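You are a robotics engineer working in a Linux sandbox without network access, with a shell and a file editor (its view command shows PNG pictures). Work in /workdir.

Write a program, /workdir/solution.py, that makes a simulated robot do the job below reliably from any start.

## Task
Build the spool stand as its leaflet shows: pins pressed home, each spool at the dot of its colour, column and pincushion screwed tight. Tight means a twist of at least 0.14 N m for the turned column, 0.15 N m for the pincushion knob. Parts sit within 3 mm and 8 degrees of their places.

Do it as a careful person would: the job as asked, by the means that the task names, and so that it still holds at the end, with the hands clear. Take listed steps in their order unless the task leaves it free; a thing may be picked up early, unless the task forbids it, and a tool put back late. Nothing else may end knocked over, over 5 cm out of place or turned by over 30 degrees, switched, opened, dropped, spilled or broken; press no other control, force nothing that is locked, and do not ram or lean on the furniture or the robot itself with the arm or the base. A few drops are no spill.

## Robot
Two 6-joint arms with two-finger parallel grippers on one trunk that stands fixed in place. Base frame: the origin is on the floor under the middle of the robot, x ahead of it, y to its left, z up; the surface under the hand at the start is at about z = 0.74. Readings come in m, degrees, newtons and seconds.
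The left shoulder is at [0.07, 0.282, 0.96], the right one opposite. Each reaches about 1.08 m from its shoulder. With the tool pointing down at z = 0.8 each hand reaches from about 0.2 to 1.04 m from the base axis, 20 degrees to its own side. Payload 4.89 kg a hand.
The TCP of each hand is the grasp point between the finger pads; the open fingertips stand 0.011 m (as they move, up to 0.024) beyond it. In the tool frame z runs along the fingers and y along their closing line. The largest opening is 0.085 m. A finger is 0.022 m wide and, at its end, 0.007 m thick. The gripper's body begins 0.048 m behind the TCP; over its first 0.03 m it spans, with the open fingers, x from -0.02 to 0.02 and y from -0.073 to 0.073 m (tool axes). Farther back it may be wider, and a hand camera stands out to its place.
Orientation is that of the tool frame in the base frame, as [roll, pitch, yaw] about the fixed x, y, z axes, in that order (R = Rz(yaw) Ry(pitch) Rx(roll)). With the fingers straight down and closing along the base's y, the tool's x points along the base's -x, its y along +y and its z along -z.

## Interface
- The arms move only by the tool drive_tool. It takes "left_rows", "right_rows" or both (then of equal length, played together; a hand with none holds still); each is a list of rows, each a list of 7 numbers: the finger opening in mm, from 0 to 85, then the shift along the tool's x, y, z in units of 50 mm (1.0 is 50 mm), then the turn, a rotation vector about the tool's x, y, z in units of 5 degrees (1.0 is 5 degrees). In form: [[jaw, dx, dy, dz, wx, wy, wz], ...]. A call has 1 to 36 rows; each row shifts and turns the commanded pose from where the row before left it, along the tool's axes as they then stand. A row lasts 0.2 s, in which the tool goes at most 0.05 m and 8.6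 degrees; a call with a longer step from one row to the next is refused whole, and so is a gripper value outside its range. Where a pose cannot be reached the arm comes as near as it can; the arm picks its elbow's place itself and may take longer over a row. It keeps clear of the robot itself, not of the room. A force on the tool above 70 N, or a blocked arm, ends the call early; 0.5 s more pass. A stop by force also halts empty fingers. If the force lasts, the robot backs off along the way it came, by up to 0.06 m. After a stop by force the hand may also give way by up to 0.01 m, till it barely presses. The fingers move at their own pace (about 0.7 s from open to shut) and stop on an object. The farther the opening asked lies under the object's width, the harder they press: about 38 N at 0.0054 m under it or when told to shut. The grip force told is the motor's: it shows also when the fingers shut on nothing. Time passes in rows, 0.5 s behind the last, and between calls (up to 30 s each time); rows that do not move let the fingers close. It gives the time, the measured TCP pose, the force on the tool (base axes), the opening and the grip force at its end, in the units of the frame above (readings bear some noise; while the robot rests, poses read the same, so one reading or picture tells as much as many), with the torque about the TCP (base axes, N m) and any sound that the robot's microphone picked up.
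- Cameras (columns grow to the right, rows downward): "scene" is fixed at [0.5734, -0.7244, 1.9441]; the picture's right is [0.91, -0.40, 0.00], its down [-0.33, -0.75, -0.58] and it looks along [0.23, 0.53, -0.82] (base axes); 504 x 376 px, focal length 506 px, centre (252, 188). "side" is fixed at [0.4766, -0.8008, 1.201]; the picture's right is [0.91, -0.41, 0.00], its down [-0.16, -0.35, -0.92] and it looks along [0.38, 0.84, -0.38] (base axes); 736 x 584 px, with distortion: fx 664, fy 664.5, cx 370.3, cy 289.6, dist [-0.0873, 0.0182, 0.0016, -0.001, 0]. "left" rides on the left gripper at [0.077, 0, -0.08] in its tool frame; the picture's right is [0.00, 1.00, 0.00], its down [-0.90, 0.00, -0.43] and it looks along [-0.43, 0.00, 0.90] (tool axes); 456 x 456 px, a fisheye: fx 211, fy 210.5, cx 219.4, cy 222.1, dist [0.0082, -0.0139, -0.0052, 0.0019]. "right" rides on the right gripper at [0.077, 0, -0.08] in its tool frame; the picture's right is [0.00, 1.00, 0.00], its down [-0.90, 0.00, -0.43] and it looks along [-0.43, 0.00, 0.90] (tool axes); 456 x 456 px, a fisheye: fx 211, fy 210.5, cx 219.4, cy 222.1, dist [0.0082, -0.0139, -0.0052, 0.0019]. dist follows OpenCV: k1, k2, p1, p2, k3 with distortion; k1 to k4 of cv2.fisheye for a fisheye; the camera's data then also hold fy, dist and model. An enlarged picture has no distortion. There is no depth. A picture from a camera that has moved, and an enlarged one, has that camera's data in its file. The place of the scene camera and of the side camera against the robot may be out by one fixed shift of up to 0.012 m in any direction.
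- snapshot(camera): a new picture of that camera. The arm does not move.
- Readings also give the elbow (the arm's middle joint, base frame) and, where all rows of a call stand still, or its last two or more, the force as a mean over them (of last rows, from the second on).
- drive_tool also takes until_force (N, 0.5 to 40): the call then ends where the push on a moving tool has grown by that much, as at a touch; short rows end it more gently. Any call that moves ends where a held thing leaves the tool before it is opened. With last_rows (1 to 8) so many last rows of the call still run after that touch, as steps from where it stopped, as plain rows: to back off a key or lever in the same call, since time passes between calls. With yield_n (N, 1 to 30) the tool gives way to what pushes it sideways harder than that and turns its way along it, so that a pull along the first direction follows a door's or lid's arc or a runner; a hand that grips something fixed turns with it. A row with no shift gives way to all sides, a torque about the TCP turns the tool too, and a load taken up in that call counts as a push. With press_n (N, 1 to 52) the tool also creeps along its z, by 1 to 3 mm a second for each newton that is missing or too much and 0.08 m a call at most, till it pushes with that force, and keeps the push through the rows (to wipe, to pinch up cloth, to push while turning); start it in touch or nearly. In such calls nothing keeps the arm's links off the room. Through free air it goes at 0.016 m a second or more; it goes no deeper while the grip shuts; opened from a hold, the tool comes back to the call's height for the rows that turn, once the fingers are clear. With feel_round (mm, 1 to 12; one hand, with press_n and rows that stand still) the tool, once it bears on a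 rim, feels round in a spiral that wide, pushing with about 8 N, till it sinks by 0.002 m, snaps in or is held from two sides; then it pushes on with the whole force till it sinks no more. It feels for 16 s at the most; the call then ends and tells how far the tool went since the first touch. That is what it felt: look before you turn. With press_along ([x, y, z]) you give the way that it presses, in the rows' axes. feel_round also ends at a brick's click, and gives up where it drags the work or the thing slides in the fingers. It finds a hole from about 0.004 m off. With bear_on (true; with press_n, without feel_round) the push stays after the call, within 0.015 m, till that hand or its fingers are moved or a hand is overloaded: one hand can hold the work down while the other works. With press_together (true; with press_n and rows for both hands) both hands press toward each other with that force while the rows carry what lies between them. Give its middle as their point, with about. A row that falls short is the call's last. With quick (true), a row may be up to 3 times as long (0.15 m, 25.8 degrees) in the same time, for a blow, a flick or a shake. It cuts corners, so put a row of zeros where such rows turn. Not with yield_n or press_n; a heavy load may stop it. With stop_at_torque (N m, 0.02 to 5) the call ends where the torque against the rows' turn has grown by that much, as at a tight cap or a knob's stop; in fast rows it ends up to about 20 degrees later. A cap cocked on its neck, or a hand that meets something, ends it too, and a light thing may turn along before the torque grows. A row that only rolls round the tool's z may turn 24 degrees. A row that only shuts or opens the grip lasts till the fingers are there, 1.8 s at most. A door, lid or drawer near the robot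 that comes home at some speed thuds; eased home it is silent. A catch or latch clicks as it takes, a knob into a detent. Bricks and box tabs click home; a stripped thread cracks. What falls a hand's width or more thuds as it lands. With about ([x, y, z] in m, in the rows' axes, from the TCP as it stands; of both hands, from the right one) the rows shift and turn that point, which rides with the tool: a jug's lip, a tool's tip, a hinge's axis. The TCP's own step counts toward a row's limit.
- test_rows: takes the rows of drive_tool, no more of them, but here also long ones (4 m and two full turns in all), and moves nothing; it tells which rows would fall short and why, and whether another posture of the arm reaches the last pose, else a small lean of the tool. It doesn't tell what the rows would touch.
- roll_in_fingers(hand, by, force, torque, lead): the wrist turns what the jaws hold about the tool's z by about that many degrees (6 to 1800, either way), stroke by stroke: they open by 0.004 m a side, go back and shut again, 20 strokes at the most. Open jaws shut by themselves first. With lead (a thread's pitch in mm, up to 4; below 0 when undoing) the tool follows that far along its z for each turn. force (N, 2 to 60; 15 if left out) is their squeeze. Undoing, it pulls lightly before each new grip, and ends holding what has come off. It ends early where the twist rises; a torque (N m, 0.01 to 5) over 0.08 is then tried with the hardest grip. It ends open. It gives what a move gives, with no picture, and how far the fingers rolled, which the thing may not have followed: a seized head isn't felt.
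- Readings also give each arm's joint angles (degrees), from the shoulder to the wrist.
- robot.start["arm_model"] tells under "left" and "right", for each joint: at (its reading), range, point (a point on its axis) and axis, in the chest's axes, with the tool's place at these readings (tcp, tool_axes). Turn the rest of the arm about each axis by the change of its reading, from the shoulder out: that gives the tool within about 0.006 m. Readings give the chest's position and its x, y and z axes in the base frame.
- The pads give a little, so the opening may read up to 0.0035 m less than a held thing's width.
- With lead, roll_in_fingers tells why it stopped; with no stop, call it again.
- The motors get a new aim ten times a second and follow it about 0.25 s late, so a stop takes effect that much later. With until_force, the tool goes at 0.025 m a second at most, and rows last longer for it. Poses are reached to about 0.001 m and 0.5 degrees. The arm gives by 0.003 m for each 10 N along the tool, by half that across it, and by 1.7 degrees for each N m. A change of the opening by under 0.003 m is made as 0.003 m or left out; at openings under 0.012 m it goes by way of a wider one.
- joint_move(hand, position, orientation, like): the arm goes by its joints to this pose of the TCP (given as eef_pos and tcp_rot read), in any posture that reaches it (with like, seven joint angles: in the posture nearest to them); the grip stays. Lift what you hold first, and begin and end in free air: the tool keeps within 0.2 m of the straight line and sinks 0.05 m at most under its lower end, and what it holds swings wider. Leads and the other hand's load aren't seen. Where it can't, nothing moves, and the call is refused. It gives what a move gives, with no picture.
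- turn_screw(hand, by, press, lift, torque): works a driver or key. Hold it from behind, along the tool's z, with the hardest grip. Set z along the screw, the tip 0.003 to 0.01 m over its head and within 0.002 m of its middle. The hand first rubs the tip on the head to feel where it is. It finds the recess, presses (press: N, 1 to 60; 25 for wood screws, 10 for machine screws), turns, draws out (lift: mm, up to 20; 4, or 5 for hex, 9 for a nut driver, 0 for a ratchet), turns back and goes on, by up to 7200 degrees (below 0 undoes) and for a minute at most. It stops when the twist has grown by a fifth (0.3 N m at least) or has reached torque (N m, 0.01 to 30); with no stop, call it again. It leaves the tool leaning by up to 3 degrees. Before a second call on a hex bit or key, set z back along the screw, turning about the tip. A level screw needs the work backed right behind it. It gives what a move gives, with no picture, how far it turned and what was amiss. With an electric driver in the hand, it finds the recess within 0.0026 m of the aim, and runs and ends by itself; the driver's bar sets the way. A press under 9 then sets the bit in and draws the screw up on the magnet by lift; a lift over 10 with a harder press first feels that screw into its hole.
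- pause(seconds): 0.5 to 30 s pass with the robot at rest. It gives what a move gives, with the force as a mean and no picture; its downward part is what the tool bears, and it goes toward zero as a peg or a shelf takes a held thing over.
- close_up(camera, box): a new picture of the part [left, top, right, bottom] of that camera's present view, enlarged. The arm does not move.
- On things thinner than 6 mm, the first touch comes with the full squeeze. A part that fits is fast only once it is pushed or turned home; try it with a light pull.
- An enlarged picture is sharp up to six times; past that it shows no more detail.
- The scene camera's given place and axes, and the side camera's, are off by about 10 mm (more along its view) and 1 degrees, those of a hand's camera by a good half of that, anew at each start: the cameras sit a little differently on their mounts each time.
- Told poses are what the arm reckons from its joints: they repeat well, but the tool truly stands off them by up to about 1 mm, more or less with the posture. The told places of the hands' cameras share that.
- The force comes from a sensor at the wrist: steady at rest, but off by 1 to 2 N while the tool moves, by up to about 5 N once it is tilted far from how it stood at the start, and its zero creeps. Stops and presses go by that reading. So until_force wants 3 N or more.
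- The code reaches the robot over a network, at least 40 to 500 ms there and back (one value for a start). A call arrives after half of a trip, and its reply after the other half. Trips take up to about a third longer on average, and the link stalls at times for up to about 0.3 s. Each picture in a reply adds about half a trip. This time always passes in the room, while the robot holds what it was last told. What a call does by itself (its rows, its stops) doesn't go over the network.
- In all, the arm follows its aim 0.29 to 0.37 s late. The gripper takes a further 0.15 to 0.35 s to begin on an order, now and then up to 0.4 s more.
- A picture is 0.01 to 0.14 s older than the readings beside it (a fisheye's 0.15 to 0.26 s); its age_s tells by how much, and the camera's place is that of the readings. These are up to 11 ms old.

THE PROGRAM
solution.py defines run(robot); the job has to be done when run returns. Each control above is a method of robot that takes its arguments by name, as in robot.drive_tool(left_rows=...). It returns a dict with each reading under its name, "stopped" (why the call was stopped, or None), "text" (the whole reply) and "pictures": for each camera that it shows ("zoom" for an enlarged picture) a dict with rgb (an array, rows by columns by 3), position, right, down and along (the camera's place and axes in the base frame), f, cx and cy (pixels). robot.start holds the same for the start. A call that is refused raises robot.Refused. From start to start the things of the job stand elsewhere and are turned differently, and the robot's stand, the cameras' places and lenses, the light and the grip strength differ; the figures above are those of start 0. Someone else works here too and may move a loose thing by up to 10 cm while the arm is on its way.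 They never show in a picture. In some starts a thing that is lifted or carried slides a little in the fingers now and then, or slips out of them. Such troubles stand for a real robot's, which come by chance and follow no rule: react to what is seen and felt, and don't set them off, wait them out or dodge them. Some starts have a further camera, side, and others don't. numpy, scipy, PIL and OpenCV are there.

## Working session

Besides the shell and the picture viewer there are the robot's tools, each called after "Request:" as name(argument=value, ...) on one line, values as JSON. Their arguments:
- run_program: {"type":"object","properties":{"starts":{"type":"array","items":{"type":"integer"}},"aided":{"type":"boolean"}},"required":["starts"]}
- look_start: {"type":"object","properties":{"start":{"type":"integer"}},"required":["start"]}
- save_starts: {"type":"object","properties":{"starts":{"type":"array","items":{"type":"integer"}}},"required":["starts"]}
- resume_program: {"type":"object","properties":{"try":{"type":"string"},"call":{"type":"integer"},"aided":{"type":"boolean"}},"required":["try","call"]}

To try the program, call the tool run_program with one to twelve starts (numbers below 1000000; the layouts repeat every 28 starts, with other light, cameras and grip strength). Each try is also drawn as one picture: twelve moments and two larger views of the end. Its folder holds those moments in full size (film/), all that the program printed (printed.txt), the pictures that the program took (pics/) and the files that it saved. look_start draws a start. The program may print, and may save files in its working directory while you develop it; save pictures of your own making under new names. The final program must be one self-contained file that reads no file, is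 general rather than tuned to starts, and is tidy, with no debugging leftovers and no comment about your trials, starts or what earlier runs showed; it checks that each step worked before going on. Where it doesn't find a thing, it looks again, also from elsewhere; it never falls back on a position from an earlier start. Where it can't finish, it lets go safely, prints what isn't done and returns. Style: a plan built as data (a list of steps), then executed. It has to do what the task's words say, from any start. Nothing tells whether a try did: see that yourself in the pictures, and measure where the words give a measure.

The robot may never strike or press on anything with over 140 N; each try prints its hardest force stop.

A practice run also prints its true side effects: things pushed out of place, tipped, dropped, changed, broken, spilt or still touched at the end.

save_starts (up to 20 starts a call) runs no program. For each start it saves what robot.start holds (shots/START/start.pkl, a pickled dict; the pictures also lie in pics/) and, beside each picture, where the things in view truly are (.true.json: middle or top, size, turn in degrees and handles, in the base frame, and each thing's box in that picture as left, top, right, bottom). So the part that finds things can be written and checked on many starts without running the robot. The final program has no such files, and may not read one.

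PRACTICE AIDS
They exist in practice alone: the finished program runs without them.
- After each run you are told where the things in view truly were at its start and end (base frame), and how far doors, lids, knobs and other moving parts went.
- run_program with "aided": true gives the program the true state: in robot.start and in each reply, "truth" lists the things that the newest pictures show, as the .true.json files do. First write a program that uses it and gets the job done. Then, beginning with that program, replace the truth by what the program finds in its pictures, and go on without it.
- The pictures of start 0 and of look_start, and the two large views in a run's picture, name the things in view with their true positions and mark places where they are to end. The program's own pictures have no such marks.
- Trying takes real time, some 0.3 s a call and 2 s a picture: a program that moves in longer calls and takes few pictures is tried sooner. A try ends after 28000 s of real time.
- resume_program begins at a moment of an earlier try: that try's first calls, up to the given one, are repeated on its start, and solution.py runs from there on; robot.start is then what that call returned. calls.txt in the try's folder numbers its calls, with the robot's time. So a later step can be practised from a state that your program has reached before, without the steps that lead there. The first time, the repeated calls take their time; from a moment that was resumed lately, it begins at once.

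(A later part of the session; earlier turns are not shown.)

```bash
cd /workdir && ls && wc -l src/* && cat src/p1_geometry.py
```

```text
__pycache__
all.py
ba0.py
build.sh
dev.py
exp.py
fit0.py
lg
lib0.py
meas.py
meas2.py
mont.py
pics
rect.py
runs
shots
solution.py
src
start0
t_col.py
t_colhead.py
t_det.py
t_dry.py
t_kin.py
t_leaf.py
t_leaf2.py
t_rim.py
t_st.py
t_th.py
t_th2.py
t_wall.py
tmp
truthlib.py
vis0.py
   78 src/devlog.py
  390 src/p1_geometry.py
  267 src/p2_vision.py
  189 src/p3_hand.py
  157 src/p4_bench.py
  483 src/p5_job.py
 1564 total
"""Builds the spool stand of the leaflet.

Every part is a solid model that is fitted to the edges in the hand cameras' pictures: on the
table before it is taken, in the fingers before it is put in, and in its place afterwards.
Lengths are in metres and angles in radians, except in the tables of shapes (mm) and where a
name says otherwise. A pose is a 4 x 4 matrix; a part's origin is the middle of its foot.
"""
import itertools
import math
from dataclasses import dataclass, replace

import cv2
import numpy as np
from scipy.optimize import least_squares
from scipy.spatial import cKDTree
from scipy.spatial.transform import Rotation

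MM = 0.001
DEG = math.pi / 180
UP = np.array([0.0, 0.0, 1.0])
TABLE = 0.74


class Trouble(Exception):
    """An attempt did not work; it may be tried again after a fresh look."""


# ---------------------------------------------------------------- poses

def shift(x=0.0, y=0.0, z=0.0):
    pose = np.eye(4)
    pose[:3, 3] = x, y, z
    return pose


def turn(x=0.0, y=0.0, z=0.0):
    pose = np.eye(4)
    pose[:3, :3] = cv2.Rodrigues(np.array([x, y, z], float))[0]
    return pose


def frame(axes, origin):
    pose = shift(*origin)
    pose[:3, :3] = axes
    return pose


def inverse(pose):
    return frame(pose[:3, :3].T, -pose[:3, :3].T @ pose[:3, 3])


def carry(pose, points):
    return np.asarray(points) @ pose[:3, :3].T + pose[:3, 3]


def rotation_between(a, b):
    """The rotation vector from pose a to pose b, in a's axes."""
    return Rotation.from_matrix(a[:3, :3].T @ b[:3, :3]).as_rotvec()


def distance(a, b):
    return float(np.linalg.norm(a[:3, 3] - b[:3, 3]))


def blend(a, b, share):
    pose = a @ turn(*(share * rotation_between(a, b)))
    pose[:3, 3] = a[:3, 3] + share * (b[:3, 3] - a[:3, 3])
    return pose


def raised(pose, height):
    return shift(z=height) @ pose


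def heading(vector):
    return math.atan2(vector[1], vector[0])


def wrapped(angle):
    return (angle + math.pi) % (2 * math.pi) - math.pi


def unit(vectors):
    return vectors / (np.linalg.norm(vectors, axis=-1, keepdims=True) + 1e-12)


def circle(count):
    angles = (np.arange(count) + 0.5) * 2 * math.pi / count
    return np.stack([np.cos(angles), np.sin(angles), 0 * angles], axis=1)


def hand_axes(azimuth, tilt):
    """Tool axes with the camera toward the azimuth; a tilt above zero raises the camera."""
    return turn(z=azimuth) @ turn(y=-tilt) @ turn(x=math.pi)


# ---------------------------------------------------------------- the arms

SHOULDER = np.array([0.06, 0.42, 0.96])
UPPER_ARM, FOREARM, WRIST_ASIDE, WRIST_AHEAD, WRIST_TO_TCP = 0.425, 0.392, 0.134, 0.100, 0.242
ROLL_LIMIT = 170 * DEG


def shoulder(side):
    return SHOULDER * [1, side, 1]


def arm_plane(pan):
    return np.array([math.cos(pan), math.sin(pan), 0.0]), np.array([-math.sin(pan), math.cos(pan), 0.0])


def joints_for(side, tool, spare=5 * MM):
    """Pan, upper arm, forearm and wrist link from upright, sideways lean and roll; or None."""
    x, z = tool[:3, 0], tool[:3, 2]
    wrist = tool[:3, 3] - WRIST_TO_TCP * z - shoulder(side)
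    span = math.hypot(wrist[0], wrist[1])
    if span < 0.25:
        return None
    pan = heading(wrist) + side * math.asin(WRIST_ASIDE / span)
    ahead, across = arm_plane(pan)
    lean = math.asin(np.clip(z @ across, -1, 1))
    pitch = math.atan2(z @ ahead, -z[2])
    link = ahead * math.cos(pitch) + UP * math.sin(pitch)
    out, up = (wrist - WRIST_AHEAD * link) @ ahead, (wrist - WRIST_AHEAD * link)[2]
    reach = math.hypot(out, up)
    if not 0.3 < reach < UPPER_ARM + FOREARM - spare or abs(lean) > 62 * DEG or abs(pitch) > 80 * DEG:
        return None
    bend = math.acos((reach ** 2 - UPPER_ARM ** 2 - FOREARM ** 2) / (2 * UPPER_ARM * FOREARM))
    upper = math.atan2(out, up) - math.atan2(FOREARM * math.sin(bend), UPPER_ARM + FOREARM * math.cos(bend))
    roll = math.atan2(tool[:3, 1] @ -link, x @ -link)
    if abs(roll) > ROLL_LIMIT + 6 * DEG - 1000 * spare * DEG or upper + bend + pitch < 40 * DEG:
        return None
    return np.array([pan, upper, upper + bend, pitch, lean, roll])


def arm_at(side, joints):
    """The tool's pose, and the arm's links as (start, end, radius)."""
    pan, upper, fore, pitch, lean, roll = joints
    ahead, across = arm_plane(pan)
    inward = -side * across
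    elbow = shoulder(side) + UPPER_ARM * (ahead * math.sin(upper) + UP * math.cos(upper))
    knuckle = elbow + FOREARM * (ahead * math.sin(fore) + UP * math.cos(fore))
    link = ahead * math.cos(pitch) + UP * math.sin(pitch)
    wrist = knuckle + WRIST_ASIDE * inward + WRIST_AHEAD * link
    z = math.cos(lean) * (ahead * math.sin(pitch) - UP * math.cos(pitch)) + math.sin(lean) * across
    axes = np.column_stack([-link, np.cross(link, z), z])
    tool = frame(axes, wrist + WRIST_TO_TCP * z) @ turn(z=-roll)
    links = [(shoulder(side) + 0.138 * inward, elbow + 0.138 * inward, 0.07),
             (elbow, knuckle, 0.055),
             (knuckle - 0.02 * inward, knuckle + WRIST_ASIDE * inward, 0.05),
             (wrist - (WRIST_AHEAD + 0.02) * link, wrist, 0.05),
             (wrist - 0.02 * z, wrist + 0.085 * z, 0.047)]
    return tool, links


# ---------------------------------------------------------------- the gripper

PAD_HALF_WIDTH = 11 * MM
WIDEST = 85 * MM


def fingertip(gap):
    """How far the fingertips stand beyond the TCP at this opening."""
    return 24.2 * MM - 57.15 * MM + math.sqrt((57.15 * MM) ** 2 - (gap / 2 - 5.3 * MM) ** 2)


def gripper_boxes(gap):
    """The gripper as boxes in the tool frame: (box, low or high corner, xyz)."""
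    y, tip = gap / 2 / MM, fingertip(gap) / MM
    finger = [((-11, y, tip - 38), (11, y + 7, tip)),
              ((-8, y + 7, tip - 40), (8, y + 13, tip - 6)),
              ((-20, y, -50), (20, y + 22, tip - 38)),
              ((-15, y + 20, -50), (15, y + 31, tip - 44))]
    other = [((a[0], -b[1], a[2]), (b[0], -a[1], b[2])) for a, b in finger]
    wide = max(58, y + 31)
    body = [((-20, -wide, -100), (20, wide, -48)),
            ((-37, -37, -160), (37, 37, -99)),
            ((-55, -18, -126), (-20, 18, -83)),
            ((30, -8, -130), (72, 8, -98)),
            ((64, -15, -118), (102, 15, -78))]
    return np.array(finger + other + body) * MM


# ---------------------------------------------------------------- solids

class Turned:
    """A solid of revolution about z.

    outline holds (z, radius, colour from there up); rings are the circles (z, radius) that
    show as edges; bore holds (z, radius) of a hole; face is the colour of the top.
    """

    def __init__(self, outline, rings, bore=((0, 0),), face=None, place=np.eye(4)):
        self.z, self.r = np.array([row[:2] for row in outline], float).T * MM
        self.colours = [row[2] if len(row) > 2 else None for row in outline]
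        self.rings = np.array(rings, float).reshape(-1, 2) * MM
        self.bore = np.array(bore, float).T * MM
        self.face, self.place = face, place
        self.middle = np.array([0, 0, (self.z[0] + self.z[-1]) / 2])
        self.radius = math.hypot(self.r.max(), (self.z[-1] - self.z[0]) / 2)

    def holds(self, points, skin=0.25 * MM):
        r, z = np.hypot(points[..., 0], points[..., 1]), points[..., 2]
        hole = np.interp(z, *self.bore)
        return ((z > self.z[0] + skin) & (z < self.z[-1] - skin)
                & (r < np.interp(z, self.z, self.r) - skin) & ((r > hole + skin) | (hole == 0)))

    def edges(self, eye):
        """Points on the rings and on the silhouette as seen from the eye, with their tangents."""
        points, tangents = [np.zeros((0, 3))], [np.zeros((0, 3))]
        for z, r in self.rings:
            spokes = circle(int(np.clip(r / MM * 4, 16, 80)))
            points.append(spokes * r + UP * z)
            tangents.append(np.cross(UP, spokes))
        for z0, z1, r0, r1 in zip(self.z, self.z[1:], self.r, self.r[1:]):
            if z1 - z0 < 0.5 * MM:
                continue
            count = int(np.clip((z1 - z0) / (0.8 * MM), 1, 30))
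            z = z0 + (np.arange(count) + 0.5) / count * (z1 - z0)
            r, slope = np.interp(z, self.z, self.r), (r1 - r0) / (z1 - z0)
            grazing = (r + slope * (eye[2] - z)) / max(math.hypot(eye[0], eye[1]), 1e-6)
            z, r, grazing = (a[np.abs(grazing) < 1] for a in (z, r, grazing))
            for sign in (1, -1):
                angle = heading(eye) + sign * np.arccos(grazing)
                spokes = np.stack([np.cos(angle), np.sin(angle), 0 * angle], axis=1)
                points.append(spokes * r[:, None] + UP * z[:, None])
                tangents.append(unit(np.cross(spokes - UP * slope, eye - points[-1])))
        return np.concatenate(points), np.concatenate(tangents)

    def surface(self, step):
        """Patches of the surface as (points, normals, colour)."""
        profile = list(zip(self.z, self.r)) + [(self.z[-1], self.bore[1, -1])]
        for (z0, r0), (z1, r1), colour in zip(profile, profile[1:], self.colours[:-1] + [self.face]):
            length = math.hypot(z1 - z0, r1 - r0)
            count = max(1, round(length / step))
            for share in (np.arange(count) + 0.5) / count if length > 0 else ():
                r = r0 + share * (r1 - r0)
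                spokes = circle(max(8, int(2 * math.pi * r / step)))
                yield (spokes * r + UP * (z0 + share * (z1 - z0)),
                       (spokes * (z1 - z0) + UP * (r0 - r1)) / length, colour)

    def corners(self, step):
        return np.concatenate([circle(max(8, int(2 * math.pi * r / step))) * r + UP * z
                               for z, r in zip(self.z, self.r)])


class Block:
    """A box between two corners, in the frame place."""

    def __init__(self, low, high, colour=None, place=np.eye(4)):
        self.low, self.high = np.array(low) * MM, np.array(high) * MM
        self.colour, self.place = colour, place
        self.middle = (self.low + self.high) / 2
        self.radius = np.linalg.norm(self.high - self.low) / 2

    def holds(self, points, skin=0.25 * MM):
        return ((points > self.low + skin) & (points < self.high - skin)).all(axis=-1)

    def lattice(self, step, flat):
        """Points all over the box, with each axis in flat held at its two ends."""
        ticks = [np.array([a, b]) if axis in flat else
                 a + (b - a) * (np.arange(n := max(1, round((b - a) / step))) + 0.5) / n
                 for axis, (a, b) in enumerate(zip(self.low, self.high))]
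        return np.stack(np.meshgrid(*ticks), axis=-1).reshape(-1, 3)

    def edges(self, eye):
        lines = [self.lattice(self.radius / 25, {0, 1, 2} - {axis}) for axis in range(3)]
        return np.concatenate(lines), np.repeat(np.eye(3), [len(line) for line in lines], axis=0)

    def surface(self, step):
        for axis in range(3):
            points = self.lattice(step, {axis})
            yield points, np.sign(points - self.middle) * np.eye(3)[axis], self.colour

    def corners(self, step):
        return np.concatenate([self.lattice(step, {0, 1, 2} - {axis}) for axis in range(3)])


class Shape:
    """The solids of one kind of thing.

    standing and lying are the headings in which it is looked for; a keyed shape is round but
    for its marks; bulk is a solid that counts for collisions but is not looked at.
    """

    def __init__(self, solids, standing=(0,), lying=(), keyed=False, bulk=()):
        self.solids, self.keyed, self.bulk = solids, keyed, solids + list(bulk)
        self.middle = carry(solids[0].place, solids[0].middle)
        step = min(15 * MM, 4 * MM + max(solid.radius for solid in self.bulk) / 22)
        self.cloud = np.concatenate([carry(solid.place, points) for solid in self.bulk for points in
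                                     [solid.corners(step)] + [patch[0] for patch in solid.surface(step)]])
        self.height = self.cloud[:, 2].max()
        self.radius = np.hypot(self.cloud[:, 0], self.cloud[:, 1]).max()
        self.extent = np.linalg.norm(self.cloud - self.middle, axis=1).max()
        self.grain = np.clip(self.extent / 28, 0.7 * MM, 3.5 * MM)
        on_its_side = shift(z=self.radius) @ turn(y=math.pi / 2) @ shift(*-self.middle)
        self.rests = [[turn(z=degrees * DEG) @ pose for degrees in headings] for pose, headings in
                      ((shift(*-self.middle[:2]), standing), (on_its_side, lying)) if headings]
        patches = [(carry(solid.place, points), normals @ solid.place[:3, :3].T, colour)
                   for solid in solids for points, normals, colour in solid.surface(solid.radius / 6) if colour]
        self.paint = {colour: tuple(np.concatenate([patch[k] for patch in patches if patch[2] == colour])
                                    for k in (0, 1))
                      for colour in dict.fromkeys(patch[2] for patch in patches)}


def around(radius, degrees, height=0.0):
    return turn(z=degrees * DEG) @ shift(radius * MM, 0, height * MM)


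def reel(colour, radius, core, flange, height, bore, face):
    return Shape([Turned(
        [(0, radius), (flange, radius), (flange + 0.01, core, colour), (height - flange - 0.01, core),
         (height - flange, radius), (height, radius)],
        [(0, radius), (flange + 0.1, core), (height - flange, radius), (height, radius), (height, bore + 1),
         (height - 1, bore)],
        bore=[(0, bore + 1), (1, bore), (height - 1, bore), (height, bore + 1)], face=face)], lying=range(0, 180, 20))


# The x axis of the base points at its red dot, that of the deck at its thimble post.
DOT_DEGREES = {"red": 0, "yellow": 72, "green": 144, "blue": 216, "pink": 288}

BASE = Shape(
    [Turned([(0, 83.3, "walnut"), (22.4, 83.3), (24, 82)], [(0.5, 83.3), (22.4, 83.3)], face="walnut"),
     Turned([(24, 3.95), (36, 3.95), (37, 3)], [(37, 3)])]
    + [Turned([(24, 5.25), (24.1, 5.25)], [(24.1, 5.25)], face=colour, place=around(75.9, degrees))
       for colour, degrees in DOT_DEGREES.items()], keyed=True)
COLUMN = Shape([Turned(
    [(0, 15.6, "cherry"), (15.5, 15.6), (20, 12.4, "cherry"), (104, 12.4), (110, 15.6, "cherry"), (115, 15.6),
     (116, 14.5), (116.01, 5.6, "cherry"), (140, 5.6), (141, 3.1), (151.5, 3.1)],
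    [(0, 15.6), (115, 15.6), (140, 5.6), (151.5, 2.6)])], lying=range(0, 360, 12))
PIN = Shape([Turned([(0, 2), (1, 2.95, "brass"), (69, 2.95), (70, 2)], [(1, 2.95), (0, 2), (69, 2.95), (70, 2)])])
DECK = Shape(
    [Turned([(0, 57.8), (5.8, 57.8), (7.8, 55.8, "maple"), (7.81, 15), (25.8, 15)],
            [(5.8, 57.8), (7.8, 55.8), (7.9, 15), (25.8, 15), (25.8, 6.3)], bore=[(0, 6.3)], face="maple"),
     Turned([(7.8, 6, "cherry"), (22, 6), (23.7, 4.5)], [(7.9, 6), (23.7, 4.5)], face="cherry", place=around(43, 0))]
    + [Turned([(7.8, 2.5), (20, 2.5), (22.8, 1.1)], [(7.9, 2.5), (22.8, 1.1)], place=around(43, degrees))
       for degrees in (120, 240)], keyed=True)
KNOB = Shape([Turned(
    [(0, 14), (4.7, 14), (4.71, 23.85, "cherry"), (17.8, 23.85)]
    + [(17.81 + 19.7 * math.sin(a * DEG), 23.3 * math.cos(a * DEG), "crimson") for a in range(0, 90, 5)],
    [(4.71, 23.85), (17.8, 23.85)])])
SPOOLS = {colour: reel(colour, 15.95, 14.65, 4.1, 49.6, 3.5, "white") for colour in DOT_DEGREES}
BOBBIN = reel("purple", 10.3, 9.55, 0.9, 11.5, 3.05, None)
THIMBLE = Shape([Turned([(0, 9.95), (3.5, 9.25, "steel"), (18.8, 8.4, "steel"), (22.3, 5.95)],
                        [(0, 9.95), (22.3, 5.95)], face="steel")])
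RACK = Shape([Block((-22, -105, 0), (22, 105, 26), "slate")], standing=range(0, 180, 9))
RACK_SLOTS = [shift(0, y * MM, 6 * MM) for y in (-80, -40, 0, 40, 80)]
LEANING = turn(y=30 * DEG)
LEAFLET = Shape(
    [Turned([(0, 34.5), (0.3, 34.5)], [(0.3, 34.5), (0.3, 23)], bore=[(0, 23)], face="walnut",
            place=LEANING @ shift(0, -136 * MM, 48 * MM) @ turn(y=-90 * DEG)),
     Block((0, -212.5, 0), (1, 212.5, 98), "white", LEANING)],
    standing=range(-30, 31, 4), bulk=[Block((0, -212.5, 98), (3, 212.5, 303), None, LEANING)])


class Thing:
    """Something on the table, in a hand or in the stand.

    seat is its pose on its host, or in the room if it has none, and None till it has been seen.
    """

    def __init__(self, name, shape):
        self.name, self.shape = name, shape
        self.host, self.seat, self.fast = None, None, False

    @property
    def pose(self):
        if self.host is None:
            return self.seat
        return None if self.host.pose is None else self.host.pose @ self.seat

    @property
    def middle(self):
        return carry(self.pose, self.shape.middle)

    @property
    def loose(self):
        return self.host is None or isinstance(self.host, Thing) and self.host.shape is RACK

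    def put(self, pose, host=None):
        self.host, self.seat = host, pose if host is None else inverse(host.pose) @ pose

    def rides_on(self, other):
        return self.host is other or isinstance(self.host, Thing) and self.host.rides_on(other)

    def bodies(self):
        return bodies_of(self.shape.bulk, self.pose)

    def has_heading(self, pose):
        return self.shape.keyed or len(self.shape.rests[0]) > 1 or abs(pose[2, 2]) < 0.7
```

```bash
cd /workdir && cat src/p2_vision.py
```

```text
# ---------------------------------------------------------------- pictures

# Each colour against the table's: its share of red and of blue, and the logarithm of its brightness.
COLOURS = {
    "red": (0.74, 0.05, -1.0), "yellow": (0.49, 0.10, -0.4), "green": (0.307, 0.205, -0.85),
    "blue": (0.17, 0.53, -0.65), "pink": (0.40, 0.325, -0.2), "purple": (0.335, 0.41, -1.0),
    "crimson": (0.57, 0.22, -0.95), "brass": (0.52, 0.09, -1.1), "cherry": (0.55, 0.10, -0.75),
    "maple": (0.425, 0.22, -0.33), "walnut": (0.50, 0.18, -1.04), "slate": (0.30, 0.367, -0.93),
    "white": (0.314, 0.359, 0.15), "steel": (0.329, 0.343, -0.05)}
DIRECTIONS = 8
BLIND = np.float32(0.3)
RAY_SHARES = np.linspace(0.02, 1, 40) ** 1.6


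def camera_pose(picture):
    axes = np.column_stack([picture["right"], picture["down"], picture["along"]])
    return frame(Rotation.from_matrix(axes).as_matrix(), picture["position"])


def stitched(tiles, f=800.0):
    """One picture out of enlarged pictures that were taken from the same place."""
    windows = np.array([(np.array([[0, 0], tile["rgb"].shape[1::-1]]) - [tile["cx"], tile["cy"]]) / tile["f"]
                        for tile in tiles])
    centre = -windows[:, 0].min(axis=0) * f
    size = tuple(int(value) for value in windows[:, 1].max(axis=0) * f + centre)
    total = 0
    for tile, window in zip(tiles, windows):
        ramps = [np.minimum(np.arange(n), np.arange(n)[::-1]) for n in tile["rgb"].shape[:2]]
        weight = np.outer(*ramps)[..., None].astype(np.float32)
        scale = f / tile["f"]
        warp = np.column_stack([np.eye(2) * scale, window[0] * f + centre + (scale - 1) / 2])
        total = total + cv2.warpAffine(np.dstack([tile["rgb"] * weight, weight]), warp, size)
    rgb = (total[..., :3] / np.maximum(total[..., 3:], 0.01)).round().astype(np.uint8)
    return dict(tiles[0], rgb=rgb, f=f, cx=centre[0], cy=centre[1])


def bodies_of(solids, pose):
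    return [(solid, pose @ solid.place) for solid in solids]


class View:
    """An enlarged picture of a hand camera, with the fingers as they stood in it."""

    def __init__(self, picture, hand):
        self.hand, self.rgb, self.f = hand, picture["rgb"].astype(np.float32), picture["f"]
        self.centre = np.array([picture["cx"], picture["cy"]]) - 0.5
        self.size = np.array(self.rgb.shape[1::-1])
        self.told = camera_pose(picture)
        self.fingers = [(Block(low / MM - 1, high / MM + 1), hand.pose) for low, high in gripper_boxes(hand.gap)[:9]]
        self.filled = cv2.erode((self.rgb.sum(axis=2) > 0).astype(np.uint8), np.ones((9, 9))) > 0
        self.smooth = cv2.GaussianBlur(self.rgb, (0, 0), 1.0)

    @property
    def pose(self):
        return raised(self.told, self.hand.height_error) @ self.hand.lens_error

    def project(self, points, pose=None):
        local = carry(inverse(self.pose if pose is None else pose), points)
        return local[..., :2] / np.maximum(local[..., 2:], MM) * self.f + self.centre

    def on_level(self, pixel, height):
        """Where the ray through a pixel comes to this height."""
        pose = self.pose
        ray = pose[:3, :3] @ np.append((pixel - self.centre) / self.f, 1)
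        return pose[:3, 3] + ray * (height - pose[2, 3]) / ray[2]

    def pixel_size(self, point):
        return carry(inverse(self.pose), point)[2] / self.f

    def within(self, points):
        pixels = self.project(points)
        inside = ((pixels > 3) & (pixels < self.size - 4)).all(axis=1)
        inside[inside] = self.filled[tuple(pixels[inside].astype(int).T[::-1])]
        return inside

    def median(self, points):
        """The middling colour at these points."""
        return np.median(self.smooth[tuple(self.project(points[self.within(points)]).astype(int).T[::-1])], axis=0)

    def unhidden(self, points, bodies):
        """Which of the points lie behind none of the bodies."""
        rays = unit(self.pose[:3, 3] - points)
        seen = np.ones(len(points), bool)
        for solid, pose in bodies:
            offsets = carry(pose, solid.middle) - points
            along = (offsets * rays).sum(axis=1)
            half = np.sqrt(np.maximum(solid.radius ** 2 - (offsets ** 2).sum(axis=1) + along ** 2, 0))
            near = seen & (half > 0) & (along + half > 0)
            if near.any():
                first = np.maximum(along - half, 0)[near, None]
                steps = first + ((along + half)[near, None] - first) * RAY_SHARES
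                samples = points[near, None] + rays[near, None] * steps[..., None]
                seen[near] = ~solid.holds(carry(inverse(pose), samples)).any(axis=1)
        return seen

    def outline(self, bodies):
        """Points on the bodies' own visible edges, with the edges' normals in the picture."""
        edges = [(pose, *solid.edges(carry(inverse(pose), self.pose[:3, 3]))) for solid, pose in bodies]
        points = np.concatenate([carry(pose, points) for pose, points, _ in edges])
        tangents = np.concatenate([tangents @ pose[:3, :3].T for pose, _, tangents in edges])
        seen = self.unhidden(points, bodies)
        points, tangents = points[seen], tangents[seen]
        along = unit(self.project(points + 0.1 * MM * tangents) - self.project(points))
        return points, along[:, ::-1] * [-1, 1]

    def painted(self, shape, pose):
        """For each colour of the shape, the points of it that face the camera."""
        patches = {}
        for colour, (points, normals) in shape.paint.items():
            points = carry(pose, points)
            points = points[((normals @ pose[:3, :3].T) * unit(self.pose[:3, 3] - points)).sum(axis=1) > 0.3]
            points = points[::len(points) // 60 + 1]
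            points = points[self.unhidden(points, bodies_of(shape.solids, pose))]
            if len(points) > 3:
                patches[colour] = points
        return patches

    def nearest_edges(self, pixels, normals, reach):
        """How far along each normal the nearest clear edge lies, and its contrast to a pixel."""
        steps = np.arange(-reach, reach + 0.01, 0.25)
        profiles = 0
        for aside in (-2, 0, 2):
            places = (pixels + aside * normals[:, ::-1] * [1, -1])[:, None] + normals[:, None] * steps[:, None]
            profiles = profiles + cv2.remap(self.smooth, places.astype(np.float32), None, cv2.INTER_CUBIC) / 3
        slopes = cv2.GaussianBlur(np.linalg.norm(np.gradient(profiles, 0.25, axis=1), axis=2), (7, 1), 1.5)
        peaks = np.zeros_like(slopes)
        peaks[:, 1:-1] = slopes[:, 1:-1] * ((slopes[:, 1:-1] >= slopes[:, 2:]) & (slopes[:, 1:-1] > slopes[:, :-2]))
        best = np.argmax(np.sqrt(peaks) * np.exp(-0.5 * (steps / (0.6 * reach)) ** 2), axis=1)
        return steps[best], peaks[np.arange(len(best)), best]

    def covered(self, things):
        """A mask of the pixels that tell nothing new: off the picture, on a finger or on one of the things."""
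        mask = (~self.filled).astype(np.uint8)
        for solid, pose in self.fingers + [body for thing in things for body in thing.bodies()]:
            points = carry(pose, solid.corners(solid.radius / 3))
            if carry(inverse(self.pose), points)[:, 2].min() > 10 * MM:
                cv2.fillConvexPoly(mask, cv2.convexHull(self.project(points).round().astype(np.int32)), 1)
        return cv2.dilate(mask, np.ones((7, 7)))


def edge_maps(rgb):
    """For each direction, how clear an edge lies across it at each pixel."""
    light = cv2.GaussianBlur(np.log(rgb + 25), (0, 0), 0.9)
    dx, dy = cv2.Sobel(light, -1, 1, 0) / 8, cv2.Sobel(light, -1, 0, 1) / 8
    xx, xy, yy = (dx * dx).mean(axis=2), (dx * dy).mean(axis=2), (dy * dy).mean(axis=2)
    energy = xx + yy + 1e-9
    clear = energy / (energy + 0.008 ** 2)
    return [clear * np.square(np.square((c * c * xx + 2 * c * s * xy + s * s * yy) / energy))
            for c, s in ((math.cos(a), math.sin(a)) for a in np.arange(DIRECTIONS) * math.pi / DIRECTIONS)]


def likeness(relative, colour):
    """How near each pixel, taken against the table's colour, is to the colour of that name."""
    red, blue, light = COLOURS[colour]
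    total = relative.sum(axis=-1) + 1e-3
    play = 0.015 + 0.22 * math.hypot(red - 1 / 3, blue - 1 / 3)
    apart = ((relative[..., 0] / total - red) ** 2 + (relative[..., 2] / total - blue) ** 2) / play ** 2
    return np.exp(-0.5 * (apart + ((np.log(total / 3) - light) / (0.25 + 0.3 * abs(light))) ** 2))


def match(view, covered, shape, poses, reach, grain):
    """Slides a shape over a view, in poses that share their middle; returns the best (score, pose)."""
    middle = carry(poses[0], shape.middle)
    size = view.pixel_size(middle)
    if size <= 0 or not view.within(middle + reach * circle(8)).any():
        return 0.0, poses[0]
    scale = max(1.0, grain / size)
    slack = math.ceil(reach / size / scale)
    half = slack + math.ceil(1.7 * shape.extent / size / scale)
    full = round((2 * half + 1) * scale)
    corner = (view.project(middle) - full / 2).round()
    rgb, blind = (cv2.resize(cv2.warpAffine(image, np.column_stack([np.eye(2), -corner]), (full, full),
                                            borderMode=cv2.BORDER_REPLICATE),
                             (2 * half + 1,) * 2, interpolation=cv2.INTER_AREA) for image in (view.rgb, covered))
    tints = {colour: np.where(blind, BLIND, likeness(rgb / view.hand.table_colour, colour)) for colour in shape.paint}
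    if tints and min(cv2.blur(tints[colour], (3, 3)).max() for colour in list(tints)[:1]) < 0.5:
        return 0.0, poses[0]
    edges = [np.where(blind, BLIND, layer) for layer in edge_maps(rgb)]

    def cells(points):
        pixels = (view.project(points) - corner + 0.5) * (2 * half + 1) / full
        return np.clip(pixels.astype(int), slack, 2 * half - slack)

    def slid(layers, places):
        return sum(layer[y - slack:y + slack + 1, x - slack:x + slack + 1]
                   for layer, (x, y) in zip(layers, places)) / len(places)

    best = 0.0, poses[0]
    for pose in poses:
        points, normals = view.outline(bodies_of(shape.solids, pose))
        spaced = np.unique(cells(points) // 2, axis=0, return_index=True)[1]
        directions = np.round(np.arctan2(normals[spaced, 1], normals[spaced, 0]) / math.pi * DIRECTIONS).astype(int)
        scores = slid([edges[k % DIRECTIONS] for k in directions], cells(points[spaced]))
        patches = [slid(itertools.repeat(tints[colour]), cells(spots))
                   for colour, spots in view.painted(shape, pose).items()]
        if patches:
            scores = scores ** 0.6 * (0.5 * patches[0] + 0.5 * np.mean(patches, axis=0)) ** 0.4
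        if scores.max() > best[0]:
            offset = (np.array(np.unravel_index(scores.argmax(), scores.shape))[::-1] - slack) * scale
            best = float(scores.max()), shift(*(view.on_level(view.project(middle) + offset, middle[2]) - middle)) @ pose
    return best


def refine(view, bodies, others, pivot, spread, reach=6.0):
    """Fits bodies that move as one to the edges of a view.

    spread tells how far they may shift along and turn about the pivot's axes. Returns the motion
    and the share of their outline that then lies on an edge.
    """
    def motion(change):
        return pivot @ shift(*(change * spread)[:3]) @ turn(*(change * spread)[3:]) @ inverse(pivot)

    change, share = np.zeros(6), 0.0
    noise = max(0.5, 0.12 * MM / view.pixel_size(bodies[0][1][:3, 3]))
    for span in np.geomspace(reach, 2.0 + noise, 6).tolist() + [2.0 + noise] * 2:
        moved = motion(change)
        points, normals = view.outline([(solid, moved @ pose) for solid, pose in bodies])
        seen = view.within(points) & view.unhidden(points, others + view.fingers)
        if seen.sum() < max(12, 0.12 * len(seen)):
            return np.eye(4), 0.0
        points, normals, pixels = points[seen], normals[seen], view.project(points[seen])
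        offsets, contrast = view.nearest_edges(pixels, normals, span)
        slopes = np.column_stack([
            ((view.project(carry(motion(change + nudge) @ inverse(moved), points)) - pixels) * normals).sum(axis=1)
            for nudge in 0.01 * np.eye(6)]) / 0.01
        step = np.zeros(6)
        for _ in range(5):
            weights = contrast / (contrast + 4) / (1 + ((offsets - slopes @ step) / (span / 3)) ** 2)
            weighted = slopes.T * weights * 40 / len(weights) / noise ** 2
            step = np.linalg.solve(weighted @ slopes + np.eye(6), weighted @ offsets - change)
        change = change + step
        share = float(np.mean((np.abs(offsets) < 2 * noise) & (contrast > 1.2)))
    return motion(change), share


ON_TABLE = np.array([5 * MM, 5 * MM, 0.5 * MM, 0, 0, 5 * DEG])


def settle(view, covered, thing, pose, reach, others):
    """The thing's exact place near a rough one: (score, pose)."""
    shape = thing.shape
    score, pose = match(view, covered, shape, [pose], reach, shape.grain)
    if shape.keyed:
        turns = [pose @ turn(z=degrees * DEG) for degrees in range(0, 360, 5)]
        score, pose = match(view, covered, shape, turns, 1.5 * shape.grain, 1.2 * MM)
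    middle = carry(pose, shape.middle)
    spread = ON_TABLE if thing.has_heading(pose) else ON_TABLE * [1, 1, 1, 0, 0, 0]
    motion, _ = refine(view, bodies_of(shape.solids, pose), [body for other in others for body in other.bodies()],
                       shift(*middle), spread, max(5.0, 2.5 * shape.grain / view.pixel_size(middle)))
    return match(view, covered, shape, [motion @ pose], 0.0, shape.grain / 1.5)[0], motion @ pose


def search(views, thing, others, spots, cell):
    """Looks for a thing, standing or lying, round each of the spots; returns the best (score, pose)."""
    shape, found = thing.shape, []
    for view in views:
        covered = view.covered(others)
        for rest, (x, y) in itertools.product(shape.rests, spots):
            score, pose = match(view, covered, shape, [shift(x, y, TABLE) @ pose for pose in rest],
                                0.55 * cell, 1.3 * shape.grain)
            if score > 0.3:
                found.append((score, pose, view, covered))
    found.sort(key=lambda entry: -entry[0])
    settled = [settle(view, covered, thing, pose, 10 * MM + shape.grain, others) for _, pose, view, covered in found[:5]]
    return max(settled, key=lambda entry: entry[0], default=(0.0, None))
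```

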